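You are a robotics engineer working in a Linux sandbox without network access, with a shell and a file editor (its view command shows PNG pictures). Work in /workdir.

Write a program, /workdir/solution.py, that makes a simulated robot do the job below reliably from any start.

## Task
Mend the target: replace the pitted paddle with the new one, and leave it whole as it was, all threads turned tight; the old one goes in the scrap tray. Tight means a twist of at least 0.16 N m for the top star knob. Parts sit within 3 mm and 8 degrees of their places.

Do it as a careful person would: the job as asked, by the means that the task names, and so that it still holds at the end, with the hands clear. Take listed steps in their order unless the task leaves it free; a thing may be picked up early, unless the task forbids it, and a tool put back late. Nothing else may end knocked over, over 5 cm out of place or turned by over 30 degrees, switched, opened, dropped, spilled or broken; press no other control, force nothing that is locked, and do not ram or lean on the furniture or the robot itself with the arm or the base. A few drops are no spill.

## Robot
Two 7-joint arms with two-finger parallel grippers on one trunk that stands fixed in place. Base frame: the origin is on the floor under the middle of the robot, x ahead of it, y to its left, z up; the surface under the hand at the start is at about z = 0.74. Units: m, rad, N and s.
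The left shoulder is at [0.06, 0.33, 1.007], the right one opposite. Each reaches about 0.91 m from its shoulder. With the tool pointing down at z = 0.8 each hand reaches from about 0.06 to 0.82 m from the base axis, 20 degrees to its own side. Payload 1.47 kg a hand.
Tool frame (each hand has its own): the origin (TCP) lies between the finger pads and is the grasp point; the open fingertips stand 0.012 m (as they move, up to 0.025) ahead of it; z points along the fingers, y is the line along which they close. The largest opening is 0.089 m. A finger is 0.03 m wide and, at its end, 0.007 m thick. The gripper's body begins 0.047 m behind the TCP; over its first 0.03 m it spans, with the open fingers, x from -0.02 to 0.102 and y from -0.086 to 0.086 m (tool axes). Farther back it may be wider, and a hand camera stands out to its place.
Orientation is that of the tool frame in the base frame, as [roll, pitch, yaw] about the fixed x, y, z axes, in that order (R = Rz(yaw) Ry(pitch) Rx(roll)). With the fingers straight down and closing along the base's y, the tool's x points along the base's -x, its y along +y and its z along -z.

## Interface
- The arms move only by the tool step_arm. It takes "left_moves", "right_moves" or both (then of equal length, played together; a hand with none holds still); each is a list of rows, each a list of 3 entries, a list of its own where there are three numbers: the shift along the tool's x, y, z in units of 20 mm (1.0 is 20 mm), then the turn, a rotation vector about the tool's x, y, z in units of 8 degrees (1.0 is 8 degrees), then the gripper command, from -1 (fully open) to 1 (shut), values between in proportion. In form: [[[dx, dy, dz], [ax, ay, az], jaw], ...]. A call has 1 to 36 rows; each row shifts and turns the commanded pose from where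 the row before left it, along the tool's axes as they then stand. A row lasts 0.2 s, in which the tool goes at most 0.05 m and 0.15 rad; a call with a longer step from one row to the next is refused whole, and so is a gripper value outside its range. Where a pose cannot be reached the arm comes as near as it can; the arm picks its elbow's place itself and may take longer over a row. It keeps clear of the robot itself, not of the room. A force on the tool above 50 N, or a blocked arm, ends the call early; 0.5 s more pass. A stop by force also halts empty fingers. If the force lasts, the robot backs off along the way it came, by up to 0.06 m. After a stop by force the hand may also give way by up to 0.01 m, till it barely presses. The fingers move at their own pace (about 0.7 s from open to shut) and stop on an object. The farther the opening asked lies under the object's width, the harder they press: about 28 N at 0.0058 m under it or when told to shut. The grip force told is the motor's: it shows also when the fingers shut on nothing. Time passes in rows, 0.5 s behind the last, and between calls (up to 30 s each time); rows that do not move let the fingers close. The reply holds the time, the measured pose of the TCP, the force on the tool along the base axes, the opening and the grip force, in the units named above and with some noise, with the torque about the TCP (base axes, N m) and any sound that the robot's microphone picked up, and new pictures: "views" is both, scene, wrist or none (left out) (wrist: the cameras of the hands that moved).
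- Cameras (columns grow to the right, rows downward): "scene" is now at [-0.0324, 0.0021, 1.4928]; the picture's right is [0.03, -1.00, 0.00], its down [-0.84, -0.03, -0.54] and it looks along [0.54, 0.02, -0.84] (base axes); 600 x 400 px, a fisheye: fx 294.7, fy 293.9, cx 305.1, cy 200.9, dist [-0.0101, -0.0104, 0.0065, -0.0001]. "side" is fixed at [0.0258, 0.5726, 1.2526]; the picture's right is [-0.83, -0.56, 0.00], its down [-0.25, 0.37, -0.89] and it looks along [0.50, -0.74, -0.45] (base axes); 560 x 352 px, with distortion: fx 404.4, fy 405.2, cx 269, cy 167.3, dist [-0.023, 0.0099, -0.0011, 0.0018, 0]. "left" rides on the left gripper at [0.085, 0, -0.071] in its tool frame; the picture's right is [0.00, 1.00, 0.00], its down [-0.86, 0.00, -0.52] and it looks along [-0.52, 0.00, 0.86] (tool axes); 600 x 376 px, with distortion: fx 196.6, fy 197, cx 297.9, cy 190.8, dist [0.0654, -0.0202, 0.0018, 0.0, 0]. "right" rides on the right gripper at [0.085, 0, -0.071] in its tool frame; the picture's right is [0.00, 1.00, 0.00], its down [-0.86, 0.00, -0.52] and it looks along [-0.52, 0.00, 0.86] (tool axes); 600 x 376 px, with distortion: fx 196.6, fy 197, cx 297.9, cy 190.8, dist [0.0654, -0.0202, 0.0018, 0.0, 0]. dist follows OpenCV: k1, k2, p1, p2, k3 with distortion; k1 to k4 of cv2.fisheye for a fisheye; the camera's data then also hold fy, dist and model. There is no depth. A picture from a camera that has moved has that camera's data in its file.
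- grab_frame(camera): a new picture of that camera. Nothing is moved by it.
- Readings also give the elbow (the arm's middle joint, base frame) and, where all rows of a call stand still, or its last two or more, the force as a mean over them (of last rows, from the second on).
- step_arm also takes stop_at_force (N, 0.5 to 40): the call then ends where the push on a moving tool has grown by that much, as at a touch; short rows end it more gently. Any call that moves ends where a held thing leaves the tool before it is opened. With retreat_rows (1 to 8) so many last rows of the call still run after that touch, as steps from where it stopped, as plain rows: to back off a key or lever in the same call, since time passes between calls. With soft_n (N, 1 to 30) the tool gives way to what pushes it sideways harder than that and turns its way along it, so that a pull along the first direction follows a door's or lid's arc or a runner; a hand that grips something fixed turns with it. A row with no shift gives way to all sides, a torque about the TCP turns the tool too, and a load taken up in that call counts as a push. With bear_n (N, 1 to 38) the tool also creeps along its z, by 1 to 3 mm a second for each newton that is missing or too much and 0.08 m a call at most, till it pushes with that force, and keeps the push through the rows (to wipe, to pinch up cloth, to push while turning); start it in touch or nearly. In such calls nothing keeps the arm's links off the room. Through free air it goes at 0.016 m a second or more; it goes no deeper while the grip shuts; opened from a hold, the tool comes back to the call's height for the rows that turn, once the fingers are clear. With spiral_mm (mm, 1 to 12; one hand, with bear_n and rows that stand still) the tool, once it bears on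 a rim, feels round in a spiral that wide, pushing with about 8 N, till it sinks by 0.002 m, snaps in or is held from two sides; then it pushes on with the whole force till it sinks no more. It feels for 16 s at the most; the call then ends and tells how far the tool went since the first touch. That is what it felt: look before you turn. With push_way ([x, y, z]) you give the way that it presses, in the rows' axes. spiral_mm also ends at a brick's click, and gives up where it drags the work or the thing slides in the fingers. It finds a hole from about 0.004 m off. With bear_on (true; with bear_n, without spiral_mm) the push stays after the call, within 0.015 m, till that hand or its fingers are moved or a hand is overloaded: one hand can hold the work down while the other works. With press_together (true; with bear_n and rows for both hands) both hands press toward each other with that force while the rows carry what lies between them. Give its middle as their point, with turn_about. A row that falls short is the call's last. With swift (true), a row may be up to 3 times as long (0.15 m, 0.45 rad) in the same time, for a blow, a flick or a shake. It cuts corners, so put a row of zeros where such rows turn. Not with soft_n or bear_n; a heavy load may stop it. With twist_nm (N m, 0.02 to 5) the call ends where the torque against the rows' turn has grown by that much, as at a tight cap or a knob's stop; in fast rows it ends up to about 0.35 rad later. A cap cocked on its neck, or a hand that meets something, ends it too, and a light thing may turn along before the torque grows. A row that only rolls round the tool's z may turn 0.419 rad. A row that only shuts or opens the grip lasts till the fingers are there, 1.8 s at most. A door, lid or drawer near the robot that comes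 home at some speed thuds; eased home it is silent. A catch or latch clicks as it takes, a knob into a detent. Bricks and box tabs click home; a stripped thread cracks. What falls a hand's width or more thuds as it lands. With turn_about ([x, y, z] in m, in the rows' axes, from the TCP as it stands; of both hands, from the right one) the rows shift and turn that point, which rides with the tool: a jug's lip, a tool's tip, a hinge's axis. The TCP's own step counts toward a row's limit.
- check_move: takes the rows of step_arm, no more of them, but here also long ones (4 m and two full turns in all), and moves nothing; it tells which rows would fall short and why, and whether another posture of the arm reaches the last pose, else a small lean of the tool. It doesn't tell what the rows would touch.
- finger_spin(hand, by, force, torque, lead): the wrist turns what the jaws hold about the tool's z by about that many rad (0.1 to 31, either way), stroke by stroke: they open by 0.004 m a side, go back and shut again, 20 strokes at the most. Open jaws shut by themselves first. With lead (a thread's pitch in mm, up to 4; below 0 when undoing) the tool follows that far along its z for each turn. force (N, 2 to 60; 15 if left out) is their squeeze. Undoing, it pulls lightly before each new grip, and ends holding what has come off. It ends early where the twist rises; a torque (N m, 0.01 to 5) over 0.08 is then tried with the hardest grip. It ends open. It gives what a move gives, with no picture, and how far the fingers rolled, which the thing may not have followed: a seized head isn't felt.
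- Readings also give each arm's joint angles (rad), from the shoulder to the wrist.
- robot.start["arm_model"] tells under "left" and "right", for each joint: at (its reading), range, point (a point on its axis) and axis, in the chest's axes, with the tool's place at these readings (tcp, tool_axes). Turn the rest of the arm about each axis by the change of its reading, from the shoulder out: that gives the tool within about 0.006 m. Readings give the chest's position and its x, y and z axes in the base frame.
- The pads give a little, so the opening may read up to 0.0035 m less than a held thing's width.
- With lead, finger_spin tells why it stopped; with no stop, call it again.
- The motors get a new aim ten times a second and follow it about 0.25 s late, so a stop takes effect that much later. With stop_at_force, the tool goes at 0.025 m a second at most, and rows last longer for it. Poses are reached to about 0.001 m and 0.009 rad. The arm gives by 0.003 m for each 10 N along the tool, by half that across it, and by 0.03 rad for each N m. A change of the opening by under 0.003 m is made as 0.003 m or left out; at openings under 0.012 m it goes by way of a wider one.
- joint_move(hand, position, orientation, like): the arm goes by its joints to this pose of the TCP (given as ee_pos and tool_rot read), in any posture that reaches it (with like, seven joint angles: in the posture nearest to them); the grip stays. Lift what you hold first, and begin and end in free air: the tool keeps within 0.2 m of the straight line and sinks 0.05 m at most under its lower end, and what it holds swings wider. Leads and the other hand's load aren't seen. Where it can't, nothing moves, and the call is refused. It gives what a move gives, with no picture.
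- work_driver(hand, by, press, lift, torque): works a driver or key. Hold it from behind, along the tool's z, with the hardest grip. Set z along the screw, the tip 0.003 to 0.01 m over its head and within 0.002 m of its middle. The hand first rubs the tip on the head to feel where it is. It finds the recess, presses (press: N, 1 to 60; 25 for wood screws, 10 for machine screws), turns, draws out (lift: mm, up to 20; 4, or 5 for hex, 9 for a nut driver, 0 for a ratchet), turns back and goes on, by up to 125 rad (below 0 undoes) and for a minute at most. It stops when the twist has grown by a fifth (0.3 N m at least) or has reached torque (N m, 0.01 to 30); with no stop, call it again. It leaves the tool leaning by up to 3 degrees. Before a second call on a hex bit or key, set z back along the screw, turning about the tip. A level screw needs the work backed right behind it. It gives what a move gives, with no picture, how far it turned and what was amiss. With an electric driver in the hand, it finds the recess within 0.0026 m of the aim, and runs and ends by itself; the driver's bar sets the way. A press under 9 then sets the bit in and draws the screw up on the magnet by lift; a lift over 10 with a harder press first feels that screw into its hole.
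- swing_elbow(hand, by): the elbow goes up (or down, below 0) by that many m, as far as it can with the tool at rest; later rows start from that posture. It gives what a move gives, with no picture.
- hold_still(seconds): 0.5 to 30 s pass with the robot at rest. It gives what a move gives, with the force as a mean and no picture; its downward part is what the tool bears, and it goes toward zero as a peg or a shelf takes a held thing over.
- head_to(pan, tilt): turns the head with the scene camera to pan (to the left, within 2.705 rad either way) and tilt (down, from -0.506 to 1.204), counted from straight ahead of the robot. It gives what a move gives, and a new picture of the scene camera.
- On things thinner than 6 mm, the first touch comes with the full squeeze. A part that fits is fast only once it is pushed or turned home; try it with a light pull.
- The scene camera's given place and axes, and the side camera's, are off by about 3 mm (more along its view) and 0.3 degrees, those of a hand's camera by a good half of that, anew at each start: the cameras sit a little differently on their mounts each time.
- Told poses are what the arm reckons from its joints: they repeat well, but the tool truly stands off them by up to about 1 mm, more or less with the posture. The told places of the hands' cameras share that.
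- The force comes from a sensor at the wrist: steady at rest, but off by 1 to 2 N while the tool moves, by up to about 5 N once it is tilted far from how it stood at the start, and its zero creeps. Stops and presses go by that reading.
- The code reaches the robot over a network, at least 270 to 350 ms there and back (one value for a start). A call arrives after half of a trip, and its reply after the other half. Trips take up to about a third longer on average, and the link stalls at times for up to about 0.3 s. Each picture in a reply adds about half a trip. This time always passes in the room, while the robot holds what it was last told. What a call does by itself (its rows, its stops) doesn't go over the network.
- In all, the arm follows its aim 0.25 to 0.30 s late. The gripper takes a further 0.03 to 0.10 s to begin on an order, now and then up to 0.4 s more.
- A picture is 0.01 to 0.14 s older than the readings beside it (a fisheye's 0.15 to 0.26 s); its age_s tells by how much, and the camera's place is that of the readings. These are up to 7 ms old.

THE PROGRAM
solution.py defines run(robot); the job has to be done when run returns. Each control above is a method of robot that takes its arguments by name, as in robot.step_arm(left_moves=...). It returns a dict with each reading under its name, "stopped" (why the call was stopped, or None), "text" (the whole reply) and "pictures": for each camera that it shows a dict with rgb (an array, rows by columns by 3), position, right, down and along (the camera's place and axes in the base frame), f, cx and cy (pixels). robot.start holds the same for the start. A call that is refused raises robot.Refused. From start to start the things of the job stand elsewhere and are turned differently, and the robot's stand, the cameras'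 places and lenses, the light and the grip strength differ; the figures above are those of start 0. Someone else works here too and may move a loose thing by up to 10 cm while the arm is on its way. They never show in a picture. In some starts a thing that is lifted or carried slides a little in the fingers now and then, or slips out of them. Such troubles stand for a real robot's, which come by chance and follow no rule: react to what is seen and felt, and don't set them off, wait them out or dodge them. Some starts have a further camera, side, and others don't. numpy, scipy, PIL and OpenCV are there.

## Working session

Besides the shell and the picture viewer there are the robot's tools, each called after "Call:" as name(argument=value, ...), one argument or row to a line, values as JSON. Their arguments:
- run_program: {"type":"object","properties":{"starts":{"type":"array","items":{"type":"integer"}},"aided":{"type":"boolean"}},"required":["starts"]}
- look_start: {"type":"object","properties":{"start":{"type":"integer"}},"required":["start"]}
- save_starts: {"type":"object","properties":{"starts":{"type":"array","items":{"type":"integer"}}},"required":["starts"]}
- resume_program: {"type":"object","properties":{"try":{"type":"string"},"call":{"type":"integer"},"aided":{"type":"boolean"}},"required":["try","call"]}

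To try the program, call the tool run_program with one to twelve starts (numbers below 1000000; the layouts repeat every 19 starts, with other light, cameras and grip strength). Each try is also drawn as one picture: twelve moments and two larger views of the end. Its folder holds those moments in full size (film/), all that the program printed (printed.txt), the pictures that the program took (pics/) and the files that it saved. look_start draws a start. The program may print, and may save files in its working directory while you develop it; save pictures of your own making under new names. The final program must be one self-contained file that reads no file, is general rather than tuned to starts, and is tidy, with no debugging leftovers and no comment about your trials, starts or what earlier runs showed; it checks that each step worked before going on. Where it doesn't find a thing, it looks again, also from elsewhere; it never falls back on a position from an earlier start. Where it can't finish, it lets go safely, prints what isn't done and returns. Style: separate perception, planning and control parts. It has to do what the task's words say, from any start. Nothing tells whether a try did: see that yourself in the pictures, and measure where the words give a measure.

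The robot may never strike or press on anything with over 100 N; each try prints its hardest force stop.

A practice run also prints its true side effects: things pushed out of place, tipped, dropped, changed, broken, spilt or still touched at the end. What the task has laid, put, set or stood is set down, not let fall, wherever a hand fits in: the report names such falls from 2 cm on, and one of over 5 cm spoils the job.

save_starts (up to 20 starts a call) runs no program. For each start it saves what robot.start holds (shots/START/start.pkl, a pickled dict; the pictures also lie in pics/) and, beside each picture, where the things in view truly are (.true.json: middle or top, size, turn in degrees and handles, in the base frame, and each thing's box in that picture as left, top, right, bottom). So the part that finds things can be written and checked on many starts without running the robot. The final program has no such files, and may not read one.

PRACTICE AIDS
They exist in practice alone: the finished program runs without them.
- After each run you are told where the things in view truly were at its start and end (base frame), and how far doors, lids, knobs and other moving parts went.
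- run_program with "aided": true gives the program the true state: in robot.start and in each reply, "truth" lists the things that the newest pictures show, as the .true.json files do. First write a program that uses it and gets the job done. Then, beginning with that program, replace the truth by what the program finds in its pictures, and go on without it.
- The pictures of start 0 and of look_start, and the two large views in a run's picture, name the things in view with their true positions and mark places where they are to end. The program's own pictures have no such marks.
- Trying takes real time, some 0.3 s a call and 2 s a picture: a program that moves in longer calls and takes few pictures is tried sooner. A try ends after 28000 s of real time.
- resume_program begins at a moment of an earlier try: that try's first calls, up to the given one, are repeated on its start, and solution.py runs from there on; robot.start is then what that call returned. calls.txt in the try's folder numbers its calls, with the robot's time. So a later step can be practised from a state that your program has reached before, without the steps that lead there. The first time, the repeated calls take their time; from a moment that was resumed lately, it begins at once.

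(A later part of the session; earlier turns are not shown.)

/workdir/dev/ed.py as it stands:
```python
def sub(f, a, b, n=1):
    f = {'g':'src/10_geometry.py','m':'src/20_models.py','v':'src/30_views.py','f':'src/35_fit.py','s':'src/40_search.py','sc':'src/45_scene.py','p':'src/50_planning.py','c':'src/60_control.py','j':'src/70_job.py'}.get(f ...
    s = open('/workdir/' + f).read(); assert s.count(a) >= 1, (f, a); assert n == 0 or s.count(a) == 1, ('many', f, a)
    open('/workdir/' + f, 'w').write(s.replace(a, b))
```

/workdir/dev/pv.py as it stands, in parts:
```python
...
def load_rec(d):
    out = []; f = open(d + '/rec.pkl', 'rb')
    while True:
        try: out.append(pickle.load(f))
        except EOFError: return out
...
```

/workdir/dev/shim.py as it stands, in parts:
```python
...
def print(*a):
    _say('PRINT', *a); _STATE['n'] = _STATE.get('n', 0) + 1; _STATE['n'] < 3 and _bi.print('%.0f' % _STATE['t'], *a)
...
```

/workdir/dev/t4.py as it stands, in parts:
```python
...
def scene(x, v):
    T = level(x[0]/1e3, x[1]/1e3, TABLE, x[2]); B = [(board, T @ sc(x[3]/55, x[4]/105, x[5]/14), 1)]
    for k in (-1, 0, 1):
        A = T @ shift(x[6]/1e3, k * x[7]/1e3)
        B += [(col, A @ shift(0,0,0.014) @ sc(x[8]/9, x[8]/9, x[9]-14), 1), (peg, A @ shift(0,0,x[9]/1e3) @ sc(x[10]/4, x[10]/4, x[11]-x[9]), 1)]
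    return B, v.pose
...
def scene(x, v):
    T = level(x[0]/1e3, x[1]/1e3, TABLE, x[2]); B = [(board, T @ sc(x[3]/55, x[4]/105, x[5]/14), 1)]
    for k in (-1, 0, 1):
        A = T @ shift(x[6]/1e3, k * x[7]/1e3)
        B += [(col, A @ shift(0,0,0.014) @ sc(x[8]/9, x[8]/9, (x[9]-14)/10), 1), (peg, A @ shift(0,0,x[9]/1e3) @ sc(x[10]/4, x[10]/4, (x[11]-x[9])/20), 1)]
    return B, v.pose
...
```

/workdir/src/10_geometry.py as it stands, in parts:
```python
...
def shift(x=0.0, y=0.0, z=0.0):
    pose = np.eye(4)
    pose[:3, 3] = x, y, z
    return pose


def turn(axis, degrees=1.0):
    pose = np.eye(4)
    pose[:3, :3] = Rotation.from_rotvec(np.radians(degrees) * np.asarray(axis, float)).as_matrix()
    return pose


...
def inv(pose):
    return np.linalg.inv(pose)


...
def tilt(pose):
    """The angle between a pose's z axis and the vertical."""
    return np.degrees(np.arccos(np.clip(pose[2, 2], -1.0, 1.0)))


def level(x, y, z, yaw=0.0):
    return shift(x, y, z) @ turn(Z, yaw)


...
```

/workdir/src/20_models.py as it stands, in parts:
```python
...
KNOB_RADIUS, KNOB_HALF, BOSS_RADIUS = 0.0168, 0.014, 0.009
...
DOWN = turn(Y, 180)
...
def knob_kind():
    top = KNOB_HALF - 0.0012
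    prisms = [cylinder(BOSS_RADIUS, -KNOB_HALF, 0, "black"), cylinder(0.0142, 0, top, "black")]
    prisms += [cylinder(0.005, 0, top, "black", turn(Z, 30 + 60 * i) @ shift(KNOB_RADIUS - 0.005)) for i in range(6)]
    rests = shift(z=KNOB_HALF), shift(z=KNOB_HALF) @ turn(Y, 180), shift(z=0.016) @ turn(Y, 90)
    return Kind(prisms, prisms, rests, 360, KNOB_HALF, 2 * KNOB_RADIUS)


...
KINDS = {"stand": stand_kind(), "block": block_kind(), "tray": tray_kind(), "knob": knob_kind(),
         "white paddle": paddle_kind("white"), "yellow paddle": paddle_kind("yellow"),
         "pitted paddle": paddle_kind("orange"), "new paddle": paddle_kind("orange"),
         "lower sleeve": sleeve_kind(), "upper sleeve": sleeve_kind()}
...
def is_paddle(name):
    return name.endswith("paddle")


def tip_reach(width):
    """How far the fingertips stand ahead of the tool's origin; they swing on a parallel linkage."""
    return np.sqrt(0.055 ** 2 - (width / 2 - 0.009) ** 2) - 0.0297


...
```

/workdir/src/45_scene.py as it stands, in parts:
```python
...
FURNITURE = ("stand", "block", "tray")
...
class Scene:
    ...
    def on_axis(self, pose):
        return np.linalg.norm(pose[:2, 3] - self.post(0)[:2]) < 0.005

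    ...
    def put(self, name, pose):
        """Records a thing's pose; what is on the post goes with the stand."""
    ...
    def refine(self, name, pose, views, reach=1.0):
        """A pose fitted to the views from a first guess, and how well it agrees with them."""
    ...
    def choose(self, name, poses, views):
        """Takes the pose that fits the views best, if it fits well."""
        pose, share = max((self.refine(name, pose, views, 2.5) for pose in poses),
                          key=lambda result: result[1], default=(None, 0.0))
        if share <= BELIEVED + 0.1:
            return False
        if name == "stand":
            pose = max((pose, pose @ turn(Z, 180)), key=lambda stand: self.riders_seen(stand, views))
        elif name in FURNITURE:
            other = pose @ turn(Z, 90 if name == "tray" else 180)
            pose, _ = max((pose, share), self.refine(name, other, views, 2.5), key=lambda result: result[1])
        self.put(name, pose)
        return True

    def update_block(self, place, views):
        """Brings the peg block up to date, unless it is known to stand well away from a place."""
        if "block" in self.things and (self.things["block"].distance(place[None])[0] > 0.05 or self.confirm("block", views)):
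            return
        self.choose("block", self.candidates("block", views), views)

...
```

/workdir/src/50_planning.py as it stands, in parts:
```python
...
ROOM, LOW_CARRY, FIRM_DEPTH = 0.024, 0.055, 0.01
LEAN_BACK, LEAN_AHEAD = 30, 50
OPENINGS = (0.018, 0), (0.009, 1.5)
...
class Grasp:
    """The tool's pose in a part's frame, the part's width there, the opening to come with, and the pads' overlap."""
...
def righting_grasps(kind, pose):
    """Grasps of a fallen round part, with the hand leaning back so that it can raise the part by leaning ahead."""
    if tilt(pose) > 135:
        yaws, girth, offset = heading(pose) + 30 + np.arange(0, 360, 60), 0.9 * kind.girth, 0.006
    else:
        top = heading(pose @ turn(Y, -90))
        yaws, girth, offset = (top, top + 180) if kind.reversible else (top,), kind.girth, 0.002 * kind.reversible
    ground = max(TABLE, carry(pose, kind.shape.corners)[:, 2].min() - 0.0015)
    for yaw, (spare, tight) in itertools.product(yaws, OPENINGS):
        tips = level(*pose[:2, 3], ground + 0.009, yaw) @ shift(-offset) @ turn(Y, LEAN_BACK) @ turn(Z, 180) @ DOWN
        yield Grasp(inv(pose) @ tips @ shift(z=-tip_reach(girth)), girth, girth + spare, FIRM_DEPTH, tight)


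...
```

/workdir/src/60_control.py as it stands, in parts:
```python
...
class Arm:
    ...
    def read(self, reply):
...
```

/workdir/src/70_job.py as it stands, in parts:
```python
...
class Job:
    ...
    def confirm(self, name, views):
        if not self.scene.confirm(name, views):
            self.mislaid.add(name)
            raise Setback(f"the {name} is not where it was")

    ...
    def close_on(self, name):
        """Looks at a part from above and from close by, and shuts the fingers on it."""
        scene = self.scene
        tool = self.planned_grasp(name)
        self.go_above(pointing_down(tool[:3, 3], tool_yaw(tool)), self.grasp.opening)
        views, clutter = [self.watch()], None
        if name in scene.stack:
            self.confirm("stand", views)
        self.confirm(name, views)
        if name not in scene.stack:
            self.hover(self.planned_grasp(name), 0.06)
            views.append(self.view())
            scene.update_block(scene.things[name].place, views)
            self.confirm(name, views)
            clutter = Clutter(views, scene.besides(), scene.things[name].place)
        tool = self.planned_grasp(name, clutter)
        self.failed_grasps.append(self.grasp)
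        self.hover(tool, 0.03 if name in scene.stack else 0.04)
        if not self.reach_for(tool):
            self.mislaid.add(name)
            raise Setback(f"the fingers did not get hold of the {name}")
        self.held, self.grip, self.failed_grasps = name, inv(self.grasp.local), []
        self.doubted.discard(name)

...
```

```bash
cd /workdir && cat dev/ed.py dev/pv.py dev/shim.py /tmp/extra.py dev/sum.py dev/tr.sh dev/srch.py; ls runs | tail -30; nproc
```

```text
def sub(f, a, b, n=1):
    f = {'g':'src/10_geometry.py','m':'src/20_models.py','v':'src/30_views.py','f':'src/35_fit.py','s':'src/40_search.py','sc':'src/45_scene.py','p':'src/50_planning.py','c':'src/60_control.py','j':'src/70_job.py'}.get(f, f)
    s = open('/workdir/' + f).read(); assert s.count(a) >= 1, (f, a); assert n == 0 or s.count(a) == 1, ('many', f, a)
    open('/workdir/' + f, 'w').write(s.replace(a, b))
import pickle, glob, json, sys, os, time
from PIL import Image
for f in sorted(glob.glob('/workdir/src/*.py')):
    exec(compile(open(f).read(), f, 'exec'), globals())
np.set_printoptions(precision=3, suppress=True, linewidth=200)
def tool_of(st, h):
    T = np.eye(4); T[:3, :3] = Rotation.from_euler('xyz', st[h + '_tool_rot']).as_matrix(); T[:3, 3] = st[h + '_ee_pos']; return T
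def mkview(pic, st, c, mount=np.eye(4)):
    v = View(pic, mount, Body(hand_shape(st[c + '_grip_width']), tool_of(st, c)))
    v.cam = c; return v
def old_log(d):
    out = []
    for e in pickle.load(open(d + '/log.pkl', 'rb')):
        v = mkview(e['pictures'][e['cam']], e['state'], e['cam']); v.tag = e['tag']; v.truth = e.get('truth', []); out.append(v)
    return out
def start_views(n):
    s = pickle.load(open(f'/workdir/shots/{n}/start.pkl', 'rb'))
    return {c: mkview(p, s, c) for c, p in s['pictures'].items()}
def draw(view, bodies, crop=None, sc=4, pad=12, others=(), size=None):
    E = [Edges(view, b, [o for o in bodies if o is not b] + list(others), 2) for b in bodies]
    px = np.vstack([e.pixels for e in E])
    if crop is None:
        c = view.project(np.vstack([carry(b.pose, b.shape.corners) for b in bodies])); c = c[c[:, 0] > -999]
        crop = np.r_[np.clip(c.min(0) - pad, 0, [590, 366]), np.maximum(c.max(0) + pad, 10)].astype(int) if len(c) else (0, 0, 600, 376)
    x0, y0, x1, y1 = crop
    if size: sc = size / max(min(x1, 600) - x0, min(y1, 400) - y0)
    im = cv2.resize(np.clip(view.rgb[y0:y1, x0:x1], 0, 255).astype(np.uint8), None, fx=sc, fy=sc, interpolation=cv2.INTER_CUBIC)
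    for q in px:
        c = ((q - (x0, y0) + 0.5) * sc - 0.5)
        cv2.circle(im, (int(round(c[0])), int(round(c[1]))), 1 if sc > 2.5 else 0, (0, 255, 0), -1)
    return im
def label(im, text):
    im = np.ascontiguousarray(im); cv2.putText(im, text, (2, 12), cv2.FONT_HERSHEY_SIMPLEX, 0.42, (255, 255, 0), 1); return im
def sheet(ims, cols, name='/workdir/pics/m.png'):
    w = max(i.shape[1] for i in ims); h = max(i.shape[0] for i in ims)
    W = np.zeros((h * ((len(ims) + cols - 1) // cols), w * min(cols, len(ims)), 3), np.uint8)
    for k, i in enumerate(ims): W[(k // cols) * h:(k // cols) * h + i.shape[0], (k % cols) * w:(k % cols) * w + i.shape[1]] = i
    Image.fromarray(W).save(name); print(W.shape)
def truth_bodies(T):
    out = {}
    for t in T:
        if 'centre' not in t or 'yaw' not in t: continue
        n, c, yaw = t['name'], np.array(t['centre']), t['yaw']
        if n == 'target stand': out['stand'] = Body(STAND, level(c[0], c[1], TABLE, yaw))
        elif n == 'wooden peg block': out['block'] = Body(BLOCK, level(c[0], c[1], TABLE, yaw))
        elif n == 'scrap tray': out['tray'] = Body(TRAY, level(c[0], c[1], TABLE, yaw))
        elif n == 'top star knob': out['knob'] = Body(KNOB, level(*c, yaw))
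        elif n == 'brass sleeve': out['lower' if abs(c[2] - 0.813) < 0.003 else 'sleeve'] = Body(SLEEVE, level(*c, yaw))
        elif n.endswith('paddle'):
            k = n.split()[0]; flat = t['tilt'] > 45
            if c[2] > 0.78: pitch = t['tilt']
            else: pitch = (-7 if t['tilt'] > 5.5 else 4) if not flat else (5.7 if c[2] < 0.75 else -7)
            out[k] = Body({'white': WHITE_PADDLE, 'yellow': YELLOW_PADDLE}.get(k, ORANGE_PADDLE), level(*c, yaw) @ turn(Y, pitch) @ shift(-0.0405) @ turn(X, 90 if flat else 0))
    return out
def err(a, b, period=360):
    return np.r_[(a[:3, 3] - b[:3, 3]) * 1000, (heading(a) - heading(b) + period / 2) % period - period / 2].round(1)
def load_rec(d):
    out = []; f = open(d + '/rec.pkl', 'rb')
    while True:
        try: out.append(pickle.load(f))
        except EOFError: return out
def rec_view(R, i, mount=np.eye(4)):
    name, kw, rep = R[i]; c = kw['camera']
    j = i
    while not (isinstance(R[j][2], dict) and 'right_ee_pos' in R[j][2]): j -= 1
    v = mkview(rep['pictures'][c], R[j][2], c, mount); v.truth = rep.get('truth', []); return v
def ortho(view, c, half, z, res=0.0003):
    xs = np.arange(c[0] + half, c[0] - half, -res); ys = np.arange(c[1] + half, c[1] - half, -res)
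    G = np.dstack([*np.meshgrid(xs, ys, indexing='ij'), np.full((len(xs), len(ys)), z)])
    im = np.clip(sample(view.rgb, view.project(G)), 0, 255).astype(np.uint8)
    return np.ascontiguousarray(im), lambda p: (int((c[1] + half - p[1]) / res), int((c[0] + half - p[0]) / res))
import re
def mount_of(d):
    m = re.search(r'calibrate True \[([^\]]*)\]', open(d + '/trace.txt').read())
    return twist(np.array(m.group(1).split(), float) / [1e3, 1e3, 1e3, 1, 1, 1]) if m else None
def load_cases(d):
    out = []; f = open(d + '/cases.pkl', 'rb')
    while True:
        try: out.append(pickle.load(f))
        except EOFError: return out
def open_case(R, case, cache={}):
    meth, args, (things, stack, mount), r = case
    sc = Scene(); sc.things = {n: Body(KINDS[n].shape, p) for n, p in things.items()}; sc.stack = list(stack); sc.mount = mount
    def dec(x):
        if isinstance(x, tuple) and x[0] == 'view':
            v = rec_view(R, x[1]); v.pose = x[2]; v.n = x[1]; return v
        return [dec(y) for y in x] if isinstance(x, list) else x
    return sc, [dec(a) for a in args], r
def raw(view, crop, size):
    x0, y0, x1, y1 = crop; sc = size / max(x1 - x0, y1 - y0)
    return cv2.resize(np.clip(view.rgb[y0:y1, x0:x1], 0, 255).astype(np.uint8), None, fx=sc, fy=sc, interpolation=cv2.INTER_CUBIC)
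def crop_of(v, b, pad=12):
    c = v.project(carry(b.pose, b.shape.corners)); c = c[c[:, 0] > -999]
    return np.r_[np.clip(c.min(0) - pad, 0, [590, 366]), np.clip(c.max(0) + pad, 10, [600, 376])].astype(int)


# ---------------- dev shim (never in the final file) ----------------
import pickle as _pk, traceback as _tb, time as _tm, sys as _sys, builtins as _bi
np.set_printoptions(precision=4, suppress=True, linewidth=220)
_LOG = open('trace.txt', 'w', buffering=1); _STATE = {'t': 0.0, 'truth': {}}
def _say(*a): _bi.print('%6.1f' % _STATE['t'], *a, file=_LOG)
def print(*a):
    _say('PRINT', *a); _STATE['n'] = _STATE.get('n', 0) + 1; _STATE['n'] < 3 and _bi.print('%.0f' % _STATE['t'], *a)
_RESUME = None
class _Rec:
    def __init__(s, r):
        s._r = r; s.start = r.start; s.Refused = r.Refused; s._f = open('rec.pkl', 'wb'); _pk.dump(('start', {}, r.start), s._f); s._n = 0
        s._old = []
        if _RESUME:
            f = open('/workdir/runs/%s/rec.pkl' % _RESUME[0], 'rb'); s._old = [_pk.load(f) for _ in range(_RESUME[1] + 1)]
            s.start = s._old[0][2]; s._f = open('rec.pkl', 'wb'); _pk.dump(s._old[0], s._f)
    def __getattr__(s, name):
        def call(**kw):
            s._n += 1
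            try:
                if s._n < len(s._old):
                    assert s._old[s._n][0] == name, (s._n, name); rep = s._old[s._n][2]
                    if isinstance(rep, str): raise s.Refused(rep)
                else: rep = getattr(s._r, name)(**kw)
            except s.Refused as e:
                _pk.dump((name, kw, str(e)), s._f); _say('REFUSED', name, e); raise
            _pk.dump((name, kw, rep), s._f); s._f.flush()
            _STATE['t'] = rep.get('time_s', _STATE['t'])
            if name == 'grab_frame':
                _STATE['truth'] = [t for t in rep.get('truth', []) if 'centre' in t and 'yaw' in t]
            else:
                h = 'left' if 'left_moves' in kw or kw.get('hand') == 'left' else 'right'
                who = [f.name for f in _tb.extract_stack()[:-1] if f.name not in ('call', 'follow', 'run', 'attempt', 'do', '<lambda>', '<module>', 'run_path', '_run_code', '_run_module_code', '_run_module_as_main', 'wrapped', '_main')][-3:]
                opts = {k: v for k, v in kw.items() if not k.endswith('moves') and k not in ('push_way', 'position', 'orientation', 'like', 'hand')}
                extra = ' / '.join(l for l in rep['text'].split('\n') if not l.startswith(('left_', 'right_', 'chest', 'head', 'truth', 'time', 'left j', 'right j')))
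                _say('#%d' % s._n, '.'.join(who), h[0], len(kw.get(h + '_moves', [])), opts or '', np.array(rep[h + '_ee_pos']), 'F', rep[h + '_contact_force'], 'Tz', rep[h + '_ft_torque'][2], 'w', rep[h + '_grip_width'], extra[:130].replace('stopped in row', 'STOP').replace('the force on the tool changed by as much as was asked; the commanded pose now lies on', 'force'))
            return rep
        return call
_NAMES = {'stand': 'target stand', 'block': 'wooden peg block', 'tray': 'scrap tray', 'knob': 'top star knob', 'upper sleeve': 'brass sleeve', 'lower sleeve': 'brass sleeve'}
def _err(name, pose):
    c = carry(pose, (0.0405, 0, 0) if is_paddle(name) else (0, 0, {'stand': 0.086, 'block': 0.025, 'tray': 0.015}.get(name, 0)))
    T = [t for t in _STATE['truth'] if t['name'] == _NAMES.get(name, name)]
    if not T: return 'at %s yaw %.1f tilt %.1f' % (pose[:3, 3], heading(pose), tilt(pose))
    t = min(T, key=lambda t: np.linalg.norm(c - t['centre']))
    return 'at %s err %s yaw %.1f/%.0f tilt %.1f/%.0f' % (pose[:3, 3].round(3), ((c - t['centre']) * 1000).round(1), heading(pose), t['yaw'], tilt(pose), t['tilt'])
def _hook(cls, meth, after):
    f = getattr(cls, meth)
    def wrapped(*a, **k):
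        r = f(*a, **k); after(r, *a); return r
    setattr(cls, meth, wrapped)
_hook(Scene, 'refine', lambda r, s, name, pose, views, *x: _say('   refine', name, len(views), '%.2f' % r[1], _err(name, r[0])))
_hook(Scene, 'calibrate', lambda r, s, v: _say('   calibrate', r, untwist(s.mount) * [1e3, 1e3, 1e3, 1, 1, 1], *['\n          %s %s' % (n, _err(n, s.pose(n))) for n in ['stand'] + s.stack]))
_hook(Scene, 'grip_on', lambda r, s, name, view, tool, grip: _say('   grip_on', name, 'NONE' if r is None else 'change %s share %.2f %s' % (np.r_[(r - grip)[:3, 3] * 1000, untwist(r @ inv(grip))[3:]].round(1), agreement([view], Body(KINDS[name].shape, tool @ r), s.besides(name))[0], _err(name, tool @ r))))
_hook(Job, 'planned_grasp', lambda r, s, name, cl=None: _say('   grasp', name, 'clutter %.4f' % clearance(r, s.grasp.opening, [cl], False) if cl else '', 'cost %.1f open %.3f' % (s.grasp.cost, s.grasp.opening), s.grasp.local[:3, 3], 'yaw %.0f' % wrist_yaw(r), 'room %.4f' % clearance(r, s.grasp.opening, s.scene.besides(name))))
_hook(Arm, 'follow', lambda r, s, *a: _say('      off', (untwist(inv(s.aim) @ s.pose)[3:]).round(1), ((s.place - s.aim[:3, 3]) * 1000).round(1)))
_hook(Job, 'attempt', lambda r, s, title, step: _say('=====', title, r))
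_CASES = open('cases.pkl', 'wb')
def _case(cls, meth):
    f = getattr(cls, meth)
    def wrapped(s, *a):
        state = ({n: b.pose for n, b in s.things.items()}, list(s.stack), s.mount)
        enc = lambda x: ('view', x.n, x.pose) if isinstance(x, View) else [enc(y) for y in x] if isinstance(x, list) else x
        r = f(s, *a); _pk.dump((meth, [enc(x) for x in a], state, r), _CASES); _CASES.flush(); return r
    setattr(cls, meth, wrapped)
_case(Scene, 'refine'); _case(Scene, 'grip_on')
_hook(Job, 'view', lambda r, s: setattr(r, 'n', s.robot._n))
_main = run
def run(robot):
    t0 = _tm.process_time()
    try: _main(_Rec(robot))
    except Exception: _say('CRASH', _tb.format_exc()); _bi.print('CRASH')
    _say('END cpu %.0f' % (_tm.process_time() - t0))
def _drop(job, name, height, lean=0):
    job.pick(name)
    pose = choose_spot(job.scene, name, job.grip, job.grasp.opening, job.right.yaw)
    tool = shift(z=height) @ pose @ turn(Y, lean) @ inv(job.grip)
    job.go_above(tool); job.right.move(tool); job.let_go(); job.right.follow([job.right.aim] * 5); job.go_above(job.right.aim); job.view()
    _say('DROP', name, height, [(t['centre'], t['yaw'], t['tilt']) for t in _STATE['truth'] if t['name'] == _NAMES[name] and t['centre'][2] < 0.79], pose[:3, 3])
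    job.mislaid.add(name)
_steps = Job.steps
def _st(self):
    s = _steps(self); k = int(abs(self.robot.start['right_ee_pos'][0]) * 1e4) % 3
    return s[:1] + [('drop knob', lambda: _drop(self, 'knob', (0.03, 0.06, 0.1)[k], 8)), s[2], ('drop sleeve', lambda: _drop(self, 'upper sleeve', (0.06, 0.1, 0.03)[k], 15))] + s[4:]
Job.steps = _st
import sys,re,glob,pickle,numpy as np
for d in sorted(glob.glob('/workdir/runs/%s_start*'%sys.argv[1]),key=lambda d:int(d.split('start')[-1])):
    L=open(d+'/trace.txt').read().split('\n'); T='\n'.join(L); n=int(d.split('start')[-1])
    tz=[re.search(r'Tz (\S+)',l).group(1) for l in L if 'screw_on.tighten r 4' in l]
    F=[np.hypot(*map(float,re.search(r'F \[([^,]*), ([^,]*),',l).groups())) for l in L if re.search(r'(screw_on|unscrew) r',l)]
    print('%d (L%d)'%(n,n%19),'ok' if 'check the target True' in T else 'FAIL','t',L[-2].split()[0],'cpu',L[-2].split()[-1],'seek',T.count('seek_hole'),'Tz',tz[-1:], len(tz),'side %.1f'%max(F or [0]),'heard',re.findall(r'heard: (\w+)',T), 'NONE' if 'NONE' in T else '', 'CRASH' if 'CRASH' in T else '')
    for l in L:
        if 'PRINT' in l: print('    ',l.replace('PRINT Trying to','').strip()[:130])
        m=re.search(r'grip_on (.*) change \[([^\]]*)\] share (\S+) .* err \[([^\]]*)\]',l)
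        if m:
            c=np.abs(np.array(m.group(2).split(),float)); e=np.abs(np.array(m.group(4).split(),float))
            if c[:3].max()>3 or c[3:].max()>(3.5 if 'knob' not in l else 99) or e.max()>2.6 or float(m.group(3))<0.6: print('    ',re.sub(r' +',' ',l).strip()[:170])
#!/bin/sh
# tr.sh run t0 t1 [width]
awk -v a=$2 -v b=$3 '$1+0>=a && $1+0<=b' /workdir/runs/$1/trace.txt | grep -v " off " | sed 's/bring_over_post/bop/; s/stop_at_force/saf/; s/  */ /g; s/(right hand): force the row.s lin.*/f/' | cut -c1-${4:-190}
exec(open('/workdir/dev/pv.py').read())
from multiprocessing import Pool
TN={'upper sleeve':'brass sleeve','knob':'top star knob','yellow paddle':'yellow paddle','new paddle':'new paddle'}
def true_place(rep,name):
    T=[t for t in rep.get('truth',[]) if t['name']==TN[name] and 'centre' in t and t['centre'][2]<0.785]
    return np.array(T[0]['centre']) if T else None
def one(d):
    R=load_rec(d); out=[]; seen=set(); C=load_cases(d); last=None
    for c in C:
        if c[0]!='refine' and c[0]!='grip_on': continue
        vs=c[1][2] if c[0]=='refine' else [c[1][1]]
        if len(vs)>2: continue
        for v in vs:
            if v[1] in seen or v[2][2,3]<1.0: continue
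            seen.add(v[1]); prev,last=last,v
            if prev is None or np.linalg.norm(prev[2][:3,3]-v[2][:3,3])<0.06: continue
            for name in NAMES:
                a,b=true_place(R[prev[1]][2],name),true_place(R[v[1]][2],name)
                if a is None or b is None or np.linalg.norm(a-b)>0.002: continue
                sc,(views,),_=open_case(R,('x',[[prev,v]],c[2],None))
                if not all(w.inside(w.project(a),12) and np.linalg.norm(w.eye-a)<0.42 and w.clear_of(sc.besides(name,'block','tray'))[tuple(w.project(a).astype(int)[::-1])]>0.5 for w in views): continue
                if name in sc.stack: continue
                area=[(x-0.2,x+0.2) for x in a[:2]+(0.04,-0.05)]
                cands=sc.candidates(name,views,area)
                mid=lambda p: carry(p,(0.0405,0,0) if is_paddle(name) else (0,0,0))
                rank=[i for i,p in enumerate(cands) if np.linalg.norm(mid(p)-a)<0.015]
                ok=sc.choose(name,cands,views)
                e=np.linalg.norm(mid(sc.pose(name))-a)
                res='none' if not ok else 'wrong' if e>0.006 else 'tilt' if tilt(sc.pose(name))>30 and name!='new paddle' else 'ok'
                out.append((d[5:],prev[1],v[1],name,rank[:1],res,sc.pose(name)[:3,3].round(3)))
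    return out
NAMES=sys.argv[2].split(',')
with Pool(int(os.cpu_count())) as p: O=sum(p.map(one,[d for d in sorted(glob.glob('runs/%s_start*'%sys.argv[1])) if os.path.exists(d+'/cases.pkl')]),[])
import collections
print(collections.Counter((o[3],o[5]) for o in O), collections.Counter((o[3],str(o[4])) for o in O))
for o in [o for o in O if o[5]!='ok'][:25]: print(*o)
018_start20
018_start21
018_start24
018_start25
018_start26
018_start28
018_start29
018_start30
018_start31
018_start33
018_start35
018_start37
019_start38
019_start41
019_start42
019_start43
019_start44
019_start46
019_start48
019_start50
019_start51
019_start52
019_start53
019_start55
020_start50
021_start50
022_start42
022_start46
022_start50
022_start55
2
```

```bash
cd /workdir && cat > /tmp/e.py <<'EOF'
exec(open('dev/ed.py').read())
sub('m', '''    rests = shift(z=KNOB_HALF), shift(z=KNOB_HALF) @ turn(Y, 180), shift(z=0.016) @ turn(Y, 90)
''', '''    rests = [shift(z=height) @ turn(Y, lean) for height, lean in ((0.014, 0), (0.014, 180), (0.014, 63), (0.016, 90))]
''')
sub('sc', '''        elif name in FURNITURE:
            other = pose @ turn(Z, 90 if name == "tray" else 180)
            pose, _ = max((pose, share), self.refine(name, other, views, 2.5), key=lambda result: result[1])
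        self.put(name, pose)
        return True
''', '''        else:
            pose, _ = max((pose, share), self.best_of(name, self.lookalikes(name, pose), views), key=lambda r: r[1])
        self.put(name, pose)
        return True

    def best_of(self, name, poses, views):
        return max((self.refine(name, pose, views, 2.5) for pose in poses), key=lambda r: r[1], default=(None, 0.0))

    def lookalikes(self, name, pose):
        """Other poses in the same place that are easily taken for this one."""
        kind = KINDS[name]
        if name in FURNITURE:
            return [pose @ turn(Z, 90 if name == "tray" else 180)]
        if is_paddle(name) or self.on_axis(pose):
            return []
        return [level(*pose[:2, 3], pose[2, 3] - rest[2, 3], yaw) @ rest for rest in kind.rests
                for yaw in (range(0, kind.period, 30) if 45 < tilt(rest) < 135 else (0,))]
''')
sub('sc', '''        pose, share = max((self.refine(name, pose, views, 2.5) for pose in poses),
                          key=lambda result: result[1], default=(None, 0.0))
''', '''        pose, share = self.best_of(name, poses, views)
''')
sub('j', '''            scene.update_block(scene.things[name].place, views)
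            self.confirm(name, views)
''', '''            scene.update_block(scene.things[name].place, views)
            if name in self.doubted:
                scene.choose(name, [scene.pose(name)], views)
            self.confirm(name, views)
''')
sub('p', '''    for yaw, (spare, tight) in itertools.product(yaws, OPENINGS):
        tips = level(*pose[:2, 3], ground + 0.009, yaw) @ shift(-offset) @ turn(Y, LEAN_BACK) @ turn(Z, 180) @ DOWN
        yield Grasp(inv(pose) @ tips @ shift(z=-tip_reach(girth)), girth, girth + spare, FIRM_DEPTH, tight)
''', '''    for yaw, lean, (spare, tight) in itertools.product(yaws, (LEAN_BACK, LEAN_BACK / 2, 0), OPENINGS):
        height = ground + 0.0015 + 0.015 * np.sin(np.radians(lean))
        tips = level(*pose[:2, 3], height, yaw) @ shift(-offset) @ turn(Y, lean) @ turn(Z, 180) @ DOWN
        cost = tight + 0.2 * (LEAN_BACK - lean)
        yield Grasp(inv(pose) @ tips @ shift(z=-tip_reach(girth)), girth, girth + spare, FIRM_DEPTH, cost)
''')
EOF
python3 /tmp/e.py; dev/tr.sh 022_start42 0 2000 170 | grep -n -i "PRINT\|=====\|REFUSED\|DROP" | head -40; dev/tr.sh 022_start50 0 3000 170 | grep -i "PRINT\|=====\|REFUSED\|DROP\|paddle" | head -70
```

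```text
52: 60.2 ===== find the target and the new paddle True
62: 78.1 #30 _drop.pick.unscrew r 2 {'twist_nm': 0.5} [ 0.3953 -0.1771 0.936 ] F [-1.6, -3.6, 0.6] Tz -0.2 w 0.034 
66: 91.4 #34 _drop.pick.unscrew r 24 {'twist_nm': 0.5} [ 0.3955 -0.1773 0.9357] F [1.8, -4.7, -1.4] Tz -0.03 w 0.0332 
70: 105.6 #38 _drop.pick.unscrew r 24 {'twist_nm': 0.2} [ 0.3959 -0.177 0.9368] F [2.9, -0.4, -2.6] Tz -0.03 w 0.0332 
74: 119.2 #42 _drop.pick.unscrew r 24 {'twist_nm': 0.2} [ 0.3957 -0.1772 0.9378] F [1.1, -3.2, -1.3] Tz -0.01 w 0.034 
78: 132.0 #46 _drop.pick.unscrew r 24 {'twist_nm': 0.2} [ 0.3959 -0.1772 0.939 ] F [0.3, -0.6, -2.8] Tz -0.02 w 0.0332 
82: 145.1 #50 _drop.pick.unscrew r 24 {'twist_nm': 0.2} [ 0.3954 -0.1769 0.9398] F [0.2, -0.7, -2.6] Tz -0.01 w 0.0336 
86: 158.5 #54 _drop.pick.unscrew r 24 {'twist_nm': 0.2} [ 0.3958 -0.1772 0.941 ] F [3.5, -1.1, -3.4] Tz 0.02 w 0.034 
90: 172.4 #58 _drop.pick.unscrew r 24 {'twist_nm': 0.2} [ 0.3951 -0.1771 0.942 ] F [-0.1, -0.6, -2.8] Tz 0.01 w 0.0332 
94: 185.4 #62 _drop.pick.unscrew r 24 {'twist_nm': 0.2} [ 0.3955 -0.177 0.9434] F [0.2, -1.0, -0.3] Tz 0.0 w 0.0336 
98: 192.2 #66 _drop.go_above.travel r 3 [ 0.2886 -0.1586 0.985 ] F [0.4, 0.4, -0.4] Tz 0.0 w 0.0336 
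99: 193.9 #67 _drop.move r 4 [ 0.2876 -0.1586 0.8353] F [-0.2, 0.4, 0.2] Tz 0.0 w 0.0336 
100: 195.2 #68 _drop.let_go.grip r 1 [ 0.289 -0.1587 0.8353] F [0.0, 0.7, 0.1] Tz 0.01 w 0.052 
101: 197.1 #69 _drop r 5 [ 0.289 -0.1587 0.8353] F [0.0, 0.6, 0.0] Tz 0.01 w 0.052 heard: thud
102: 199.2 #70 _drop.go_above.travel r 6 [ 0.2875 -0.159 0.9848] F [0.1, 0.1, -0.4] Tz 0.0 w 0.052 
103: 199.2 DROP knob 0.06 [([0.58, -0.439, 0.016], 57.0, 90)] [ 0.288 -0.156 0.754]
104: 199.2 ===== drop knob True
370: 435.2 ===== let go and draw back True
 white paddle at [ 0.533 -0.103 0.789] err [1.2 0.3 0.1] yaw -54.6/-55 tilt 0.1/0 
 pitted paddle at [ 0.533 -0.103 0.837] err [ 1.1 -0.1 0.4] yaw 125.2/125 tilt 0.8/1 
 yellow paddle at [ 0.533 -0.103 0.885] err [ 1.5 -0.2 -0.4] yaw -54.6/-55 tilt 1.9/3 
 34.4 refine new paddle 4 0.75 at [ 0.464 -0.277 0.768] err [ 0.7 -0.6 -0. ] yaw -104.9/-105 tilt 7.1/7
 34.4 refine new paddle 4 0.50 at [ 0.43 -0.406 0.763] err [-13.1 -53. -2.2] yaw 75.3/-105 tilt 11.1/7
 34.4 refine new paddle 4 0.43 at [ 0.443 -0.41 0.762] err [ -7.7 -55.7 -2.6] yaw 86.2/-105 tilt 11.3/7
 34.4 refine new paddle 4 0.53 at [ 0.472 -0.28 0.762] err [ 3.9 -1.3 -3.2] yaw -112.1/-105 tilt 11.8/7
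 34.4 refine new paddle 4 0.76 at [ 0.463 -0.276 0.766] err [ 0.6 0.3 -0.7] yaw -104.1/-105 tilt 8.6/7
 34.4 refine new paddle 4 0.03 at [ 0.709 -0.013 0.76 ] err [295.6 295.4 -5. ] yaw -9.8/-105 tilt 12.6/7
 34.4 ===== find the target and the new paddle True
 52.3 #22 _drop.pick.unscrew r 1 {'twist_nm': 0.5} [ 0.5335 -0.103 0.9366] F [-0.2, 0.8, 0.0] Tz -0.26 w 0.034 
 65.6 #26 _drop.pick.unscrew r 24 {'twist_nm': 0.5} [ 0.5322 -0.1032 0.9368] F [-3.3, 0.4, 0.6] Tz -0.03 w 0.0332 
 78.9 #30 _drop.pick.unscrew r 24 {'twist_nm': 0.2} [ 0.5321 -0.1032 0.9391] F [-0.2, -0.2, 0.3] Tz -0.01 w 0.0332 
 92.3 #34 _drop.pick.unscrew r 24 {'twist_nm': 0.2} [ 0.5326 -0.1031 0.939 ] F [0.0, 0.3, -0.3] Tz 0.0 w 0.034 
 105.4 #38 _drop.pick.unscrew r 24 {'twist_nm': 0.2} [ 0.5322 -0.103 0.9401] F [0.1, 0.1, -0.3] Tz -0.02 w 0.0332 
 118.9 #42 _drop.pick.unscrew r 24 {'twist_nm': 0.2} [ 0.5318 -0.1031 0.9417] F [0.1, -0.5, -0.4] Tz -0.03 w 0.0332 
 133.0 #46 _drop.pick.unscrew r 24 {'twist_nm': 0.2} [ 0.5324 -0.1032 0.9423] F [0.1, 0.2, 0.1] Tz -0.03 w 0.034 
 146.7 #50 _drop.pick.unscrew r 24 {'twist_nm': 0.2} [ 0.5322 -0.1031 0.9435] F [0.1, 0.3, 0.1] Tz -0.02 w 0.0332 
 160.3 #54 _drop.pick.unscrew r 24 {'twist_nm': 0.2} [ 0.5325 -0.1027 0.9445] F [0.1, -0.2, 0.0] Tz 0.0 w 0.0332 
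 166.5 #58 _drop.go_above.travel r 3 [ 0.421 -0.1585 0.9849] F [0.0, -0.1, -0.1] Tz -0.01 w 0.0332 
 168.0 #59 _drop.move r 3 [ 0.4215 -0.1587 0.8761] F [0.1, 0.2, -0.3] Tz 0.0 w 0.0332 
 169.4 #60 _drop.let_go.grip r 1 [ 0.4212 -0.1589 0.8757] F [0.1, -0.2, 0.1] Tz 0.0 w 0.052 heard: thud
 171.3 #61 _drop r 5 [ 0.4212 -0.1589 0.8757] F [0.0, -0.2, -0.2] Tz -0.01 w 0.052 
 173.2 #62 _drop.go_above.travel r 5 [ 0.4208 -0.1592 0.9851] F [0.1, -0.3, -0.3] Tz 0.0 w 0.052 
 173.2 DROP knob 0.1 [([0.444, 0.036, 0.754], -6.0, 61)] [ 0.42 -0.156 0.754]
 173.2 ===== drop knob True
 177.5 grasp yellow paddle cost 0.6 open 0.038 [0. 0. 0.0223] yaw -235 room 0.0111
 188.6 refine yellow paddle 1 0.97 at [ 0.533 -0.103 0.885] err [ 0.7 -0.2 1.2] yaw -54.6/-54 tilt 0.2/3
 188.6 grasp yellow paddle cost 0.0 open 0.038 [0. 0. 0.0223] yaw -235 room 0.0113
 200.2 grip_on yellow paddle change [-1.8 -0.6 0.2 0.2 -0.8 0.5] share 0.97 at [ 0.397 -0.12 0.963] err [ 1.5 -0.8 1. ] yaw -60.3/-60 tilt 6.0/5
 211.8 refine yellow paddle 1 0.98 at [ 0.397 -0.121 0.754] err [0.6 0.4 0. ] yaw -60.3/-60 tilt 7.6/7
 228.8 #92 _drop.go_above.travel r 4 [ 0.3985 -0.0411 0.9844] F [0.1, -0.1, -0.6] Tz -0.01 w 0.018 
 230.9 #93 _drop.move r 5 [ 0.398 -0.0416 0.802 ] F [0.0, -0.2, -0.5] Tz 0.0 w 0.018 
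 232.2 #94 _drop.let_go.grip r 1 [ 0.3982 -0.0415 0.8023] F [0.0, -0.2, 0.0] Tz -0.01 w 0.036 
 234.1 #95 _drop r 5 [ 0.3982 -0.0415 0.8023] F [0.1, -0.2, 0.0] Tz 0.0 w 0.036 
 236.4 #96 _drop.go_above.travel r 7 [ 0.3991 -0.0414 0.9847] F [0.0, 0.1, -0.2] Tz -0.01 w 0.036 
 236.4 DROP upper sleeve 0.03 [([0.392, -0.01, 0.748], 37.0, 90)] [ 0.396 -0.036 0.751]
 236.4 ===== drop sleeve True
 246.8 grasp pitted paddle cost 4.2 open 0.038 [0. 0. 0.0305] yaw -55 room 0.0025
 250.9 refine pitted paddle 1 0.98 at [ 0.534 -0.104 0.838] err [ 1.4 -0.5 1.8] yaw 125.2/126 tilt 0.4/3
 250.9 grasp pitted paddle cost 4.0 open 0.038 [0. 0. 0.0305] yaw -55 room 0.0031
 266.3 grip_on pitted paddle change [-1.3 -0.5 1.3 -0. -0.4 0.4] share 0.96 at [0.509 0.11 0.954] err [ 1.3 -1.4 1.3] yaw 44.2/44 tilt 6.6/3
 277.9 refine pitted paddle 1 0.82 at [0.512 0.115 0.758] err [ 1.3 -0.9 -0.2] yaw 43.3/45 tilt 7.4/8
 280.5 ===== put the pitted paddle in the scrap tray True
 280.5 grasp new paddle cost 7.4 open 0.029 [-0.0075 0.0027 0.0273] yaw -304 room 0.0030
 288.0 refine new paddle 1 0.94 at [ 0.465 -0.276 0.767] err [ 1.5 -0.2 -0. ] yaw -104.8/-105 tilt 8.9/7
 288.0 grasp new paddle cost 7.0 open 0.029 [-0.0075 0.0027 0.0273] yaw -304 room 0.0025
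 292.4 refine new paddle 2 0.93 at [ 0.465 -0.277 0.767] err [ 1.1 -0.6 -0.9] yaw -105.1/-105 tilt 7.1/7
 292.4 grasp new paddle clutter 0.1000 cost 7.0 open 0.029 [-0.0075 0.0027 0.0273] yaw -305 room 0.0034
 311.1 grip_on new paddle change [-0.1 -0.3 0. -0.4 -0.1 -0.8] share 0.97 at [ 0.535 -0.103 0.958] err [ 1.7 0.1 -0.4] yaw 126.0/126 tilt 0.3/0
 333.8 refine new paddle 1 0.97 at [ 0.533 -0.104 0.838] err [1.4 0.1 1.4] yaw 126.3/127 tilt 0.7/3
 333.8 ===== put on the new paddle True
 373.9 PRINT Trying to put back the sleeve: the upper sleeve had fallen over and has to be picked up anew
 417.8 ===== put back the sleeve True
 417.8 grasp yellow paddle cost 0.6 open 0.038 [0. 0. 0.0223] yaw -240 room 0.0095
 425.4 refine yellow paddle 1 0.99 at [ 0.397 -0.121 0.754] err [0.8 0. 0.7] yaw -60.3/-60 tilt 8.4/7
 425.4 grasp yellow paddle cost 0.0 open 0.038 [0. 0. 0.0223] yaw -240 room 0.0095
 428.2 refine yellow paddle 2 0.99 at [ 0.397 -0.121 0.753] err [0.7 0.1 1.1] yaw -60.3/-60 tilt 9.3/7
 428.2 grasp yellow paddle clutter 0.0140 cost 0.0 open 0.038 [0. 0. 0.0223] yaw -240 room 0.0089
 440.4 grip_on yellow paddle change [-0.2 -0.5 0. 0.3 1.4 0.9] share 0.97 at [ 0.536 -0.104 0.963] err [ 0.6 -0.6 2.6] yaw -55.8/-56 tilt 1.5/2
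 461.0 refine yellow paddle 1 0.97 at [ 0.533 -0.103 0.885] err [ 0.7 -0.4 1.1] yaw -54.6/-54 tilt 0.1/3
 461.0 ===== put back the yellow paddle True
 473.8 PRINT Trying to screw the knob on tight: the fingers did not get hold of the knob
 519.9 PRINT Trying to screw the knob on tight: there is no room to grip the knob
 549.9 PRINT Trying to screw the knob on tight: there is no room to grip the knob
 583.3 PRINT Trying to screw the knob on tight: there is no room to grip the knob
 628.9 PRINT Trying to screw the knob on tight: the fingers did not get hold of the knob
 667.6 PRINT Trying to screw the knob on tight: there is no room to grip the knob
 699.1 PRINT Trying to screw the knob on tight: there is no room to grip the knob
 731.0 PRINT Trying to screw the knob on tight: there is no room to grip the knob
```

```bash
cd /workdir && cat > /tmp/a.py <<'EOF'
exec(open('/workdir/dev/pv.py').read())
R=load_rec('runs/022_start50'); last={}
for i,(n,kw,rep) in enumerate(R):
    if isinstance(rep,dict) and 'truth' in rep and n=='grab_frame':
        for t in rep['truth']:
            if t['name'] in('new paddle','yellow paddle','white paddle','scrap tray','target stand') and 'yaw' in t:
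                k=(tuple(t['centre']),t['yaw'])
                if last.get(t['name'])!=k and rep['time_s']>330: print(i,rep['time_s'],t['name'],k)
                last[t['name']]=k
EOF
python3 /tmp/a.py | head -50;  dev/tr.sh 022_start42 199 440 200 | grep -v refine | head -60
```

```text
 199.2 #70 _drop.go_above.travel r 6 [ 0.2875 -0.159 0.9848] F [0.1, 0.1, -0.4] Tz 0.0 w 0.052 
 199.2 DROP knob 0.06 [([0.58, -0.439, 0.016], 57.0, 90)] [ 0.288 -0.156 0.754]
 199.2 ===== drop knob True
 201.4 #72 look_near.view_from.travel r 4 [ 0.309 -0.2224 0.9848] F [0.2, -0.3, -0.1] Tz 0.0 w 0.052 
 203.6 #74 look_near.view_from.travel r 4 [ 0.267 -0.0887 0.9854] F [0.4, -0.2, 0.0] Tz 0.01 w 0.052 
 209.9 #76 survey.view_from.travel r 7 [ 0.32 -0.3598 1.1002] F [0.2, 0.2, 0.0] Tz 0.01 w 0.052 
 213.3 #78 survey.view_from.travel r 9 [0.3291 0.0006 1.1003] F [-0.6, 0.1, 0.3] Tz 0.01 w 0.052 
 219.3 #80 survey.view_from.travel r 22 [ 0.5406 -0.0601 1.1002] F [0.2, 0.0, 0.0] Tz 0.01 w 0.052 
 222.6 #82 survey.view_from.travel r 9 [ 0.5501 -0.4195 1.0997] F [-0.1, 0.1, -0.3] Tz 0.0 w 0.052 
 231.2 #84 look_near.view_from.travel r 27 [ 0.2345 -0.1963 0.9853] F [0.2, -0.1, -0.3] Tz 0.01 w 0.052 
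 233.4 #86 look_near.view_from.travel r 4 [ 0.1385 -0.093 0.9852] F [-0.1, 0.2, 0.0] Tz 0.0 w 0.052 
 238.9 #88 look_near.view_from.travel r 4 [ 0.2332 -0.1942 0.9845] F [-0.5, 0.2, 0.0] Tz 0.02 w 0.052 
 241.1 #90 look_near.view_from.travel r 4 [ 0.1381 -0.0909 0.9849] F [0.1, 0.2, 0.2] Tz 0.02 w 0.052 
 248.7 #92 look_near.view_from.travel r 14 [ 0.6647 -0.4136 0.985 ] F [0.1, 0.6, 0.6] Tz 0.0 w 0.052 
 251.6 #94 look_near.view_from.travel r 4 [ 0.7159 -0.2834 0.9854] F [0.0, 0.0, -0.3] Tz 0.01 w 0.052 
 260.1 #96 look_near.view_from.travel r 12 [ 0.2201 -0.1401 0.9847] F [0.0, 0.3, 0.1] Tz 0.01 w 0.052 
 262.3 #98 look_near.view_from.travel r 4 [ 0.3563 -0.1707 0.9853] F [0.5, 0.3, -0.3] Tz 0.0 w 0.052 
 269.7 #100 survey.view_from.travel r 11 [ 0.3806 -0.3599 1.1001] F [0.3, -0.1, 0.4] Tz 0.0 w 0.052 
 273.7 #102 survey.view_from.travel r 9 [ 0.3909 -0.001 1.0992] F [0.2, 0.2, 0.4] Tz 0.0 w 0.052 
 279.5 #104 survey.view_from.travel r 22 [ 0.6006 -0.0605 1.0997] F [-0.4, 0.0, 0.5] Tz 0.0 w 0.052 
 283.6 #106 survey.view_from.travel r 9 [ 0.6098 -0.4191 1.1004] F [0.2, -0.1, 0.0] Tz 0.01 w 0.052 
 289.0 #108 look_near.view_from.travel r 9 [ 0.2714 -0.2702 0.9855] F [0.3, 0.0, 0.1] Tz 0.0 w 0.052 
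 291.2 #110 look_near.view_from.travel r 4 [ 0.2627 -0.4158 0.9849] F [0.2, -0.3, 0.3] Tz 0.01 w 0.052 
 296.9 #112 look_near.view_from.travel r 4 [ 0.2657 -0.2508 0.9852] F [0.2, 0.0, 0.1] Tz 0.01 w 0.052 
 299.1 #114 look_near.view_from.travel r 4 [ 0.2698 -0.3955 0.985 ] F [0.3, 0.1, -0.1] Tz 0.01 w 0.052 
 306.5 #116 look_near.view_from.travel r 11 [0.0738 0.0288 0.9856] F [0.7, 0.7, 0.2] Tz 0.0 w 0.052 
 308.7 #118 look_near.view_from.travel r 4 [0.1969 0.0971 0.9855] F [0.2, 0.4, 0.0] Tz 0.0 w 0.052 
 315.7 #120 look_near.view_from.travel r 10 [ 0.3084 -0.2223 0.9847] F [-0.3, 0.5, -0.3] Tz 0.0 w 0.052 
 317.9 #122 look_near.view_from.travel r 4 [ 0.2674 -0.0887 0.9856] F [0.7, -0.1, 0.3] Tz 0.0 w 0.052 
 324.3 #124 survey.view_from.travel r 7 [ 0.3201 -0.3596 1.1004] F [0.0, -0.1, 0.2] Tz -0.02 w 0.052 
 327.6 #126 survey.view_from.travel r 9 [0.3308 0.0004 1.1005] F [0.7, 0.3, 0.4] Tz -0.02 w 0.052 
 333.4 #128 survey.view_from.travel r 22 [ 0.5409 -0.0595 1.0998] F [0.1, 0.0, -0.2] Tz -0.01 w 0.052 
 336.6 #130 survey.view_from.travel r 9 [ 0.5509 -0.4201 1.1008] F [0.4, 0.3, 0.3] Tz -0.01 w 0.052 
 345.5 #132 look_near.view_from.travel r 27 [ 0.2336 -0.1944 0.9853] F [0.3, -0.2, 0.0] Tz -0.01 w 0.052 
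 347.7 #134 look_near.view_from.travel r 4 [ 0.1386 -0.0906 0.9851] F [-0.1, 0.1, 0.0] Tz -0.01 w 0.052 
 356.5 #136 look_near.view_from.travel r 14 [ 0.6679 -0.3784 0.9852] F [0.0, -0.2, 0.2] Tz 0.0 w 0.052 
 358.7 #138 look_near.view_from.travel r 4 [ 0.7122 -0.2468 0.9856] F [0.8, -0.9, -0.4] Tz -0.01 w 0.052 
 365.9 #140 look_near.view_from.travel r 11 [ 0.231 -0.1916 0.9844] F [0.5, 0.2, -0.1] Tz 0.0 w 0.052 
 368.2 #142 look_near.view_from.travel r 4 [ 0.1377 -0.0878 0.9851] F [0.2, -0.1, 0.0] Tz -0.01 w 0.052 
 377.7 #144 look_near.view_from.travel r 18 [ 0.2188 -0.1409 0.9851] F [0.0, 0.3, 0.1] Tz -0.01 w 0.052 
 379.9 #146 look_near.view_from.travel r 4 [ 0.3568 -0.1713 0.9847] F [0.2, 0.2, 0.2] Tz -0.01 w 0.052 
 387.2 #148 survey.view_from.travel r 11 [ 0.3794 -0.3605 1.1 ] F [-0.2, -0.1, 0.4] Tz -0.02 w 0.052 
 390.6 #150 survey.view_from.travel r 9 [0.3883 0.0007 1.1003] F [-0.2, 0.5, 0.3] Tz -0.01 w 0.052 
 396.4 #152 survey.view_from.travel r 22 [ 0.6001 -0.0592 1.0998] F [0.6, -0.1, 0.2] Tz 0.0 w 0.052 
 399.6 #154 survey.view_from.travel r 9 [ 0.6103 -0.4197 1.0997] F [0.1, -0.1, 0.6] Tz -0.01 w 0.052 
 404.3 #156 look_near.view_from.travel r 9 [ 0.2695 -0.2662 0.9841] F [-0.1, 0.1, 0.0] Tz -0.01 w 0.052 
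 407.3 #158 look_near.view_from.travel r 4 [ 0.2652 -0.4114 0.9848] F [0.0, 0.0, 0.4] Tz 0.0 w 0.052 
 412.8 #160 look_near.view_from.travel r 4 [ 0.2633 -0.245 0.9845] F [0.1, -0.1, 0.4] Tz -0.01 w 0.052 
 415.0 #162 look_near.view_from.travel r 4 [ 0.2727 -0.3874 0.9852] F [0.3, 0.0, 0.3] Tz -0.01 w 0.052 
 421.7 #164 look_near.view_from.travel r 11 [0.0769 0.0265 0.9847] F [0.4, 0.0, 0.2] Tz -0.02 w 0.052 
 424.8 #166 look_near.view_from.travel r 4 [0.1483 0.0649 0.9848] F [0.3, 0.0, 0.7] Tz -0.01 w 0.052 right hand out of reach, approached as far as the arm can: row 3 (row 3: the arm would meet the rob
 427.6 #167 look_near.view_from.travel r 10 [ 0.287 -0.1831 0.9849] F [0.5, 0.2, 0.4] Tz -0.01 w 0.052 right hand out of reach, approached as far as the arm can: row 9 (row 9: joint 1, 7 at its end (1
 428.9 #168 look_near.view_from.travel r 2 [ 0.2882 -0.1826 0.9851] F [0.6, 0.2, 0.3] Tz -0.01 w 0.052 right hand out of reach, approached as far as the arm can: row 1 (row 1: joint 1, 7 at its end (1
 430.0 #169 look_near.view_from.travel r 2 [ 0.2891 -0.1825 0.985 ] F [0.3, 0.0, 0.1] Tz -0.01 w 0.052 right hand out of reach, approached as far as the arm can: row 1 (row 1: joint 1, 7 at its end (1
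 431.1 #170 look_near.view_from.travel r 2 [ 0.29 -0.184 0.986] F [0.4, 0.2, 0.1] Tz -0.01 w 0.052 right hand out of reach, approached as far as the arm can: row 1 (row 1: joint 1, 7 at its end (1 is 
 432.2 #171 look_near.view_from.travel r 2 [ 0.2909 -0.1841 0.9862] F [0.2, -0.1, 0.5] Tz -0.01 w 0.052 right hand out of reach, approached as far as the arm can: row 1 (row 1: joint 1, 7 at its end (
 433.3 #172 look_near.view_from.travel r 2 [ 0.2917 -0.1846 0.9859] F [0.3, 0.2, 0.5] Tz 0.0 w 0.052 right hand out of reach, approached as far as the arm can: row 1 (row 1: joint 1, 7 at its end (1 i
 435.2 #173 withdraw.travel r 5 [ 0.3201 -0.3596 1.099 ] F [0.6, -0.3, 0.4] Tz -0.02 w 0.052 
 435.2 ===== let go and draw back True
 435.2 END cpu 78Traceback (most recent call last):
  File "/tmp/a.py", line 8, in <module>
    if last.get(t['name'])!=k and rep['time_s']>330: print(i,rep['time_s'],t['name'],k)
                                  ~~~^^^^^^^^^^
KeyError: 'time_s'
```

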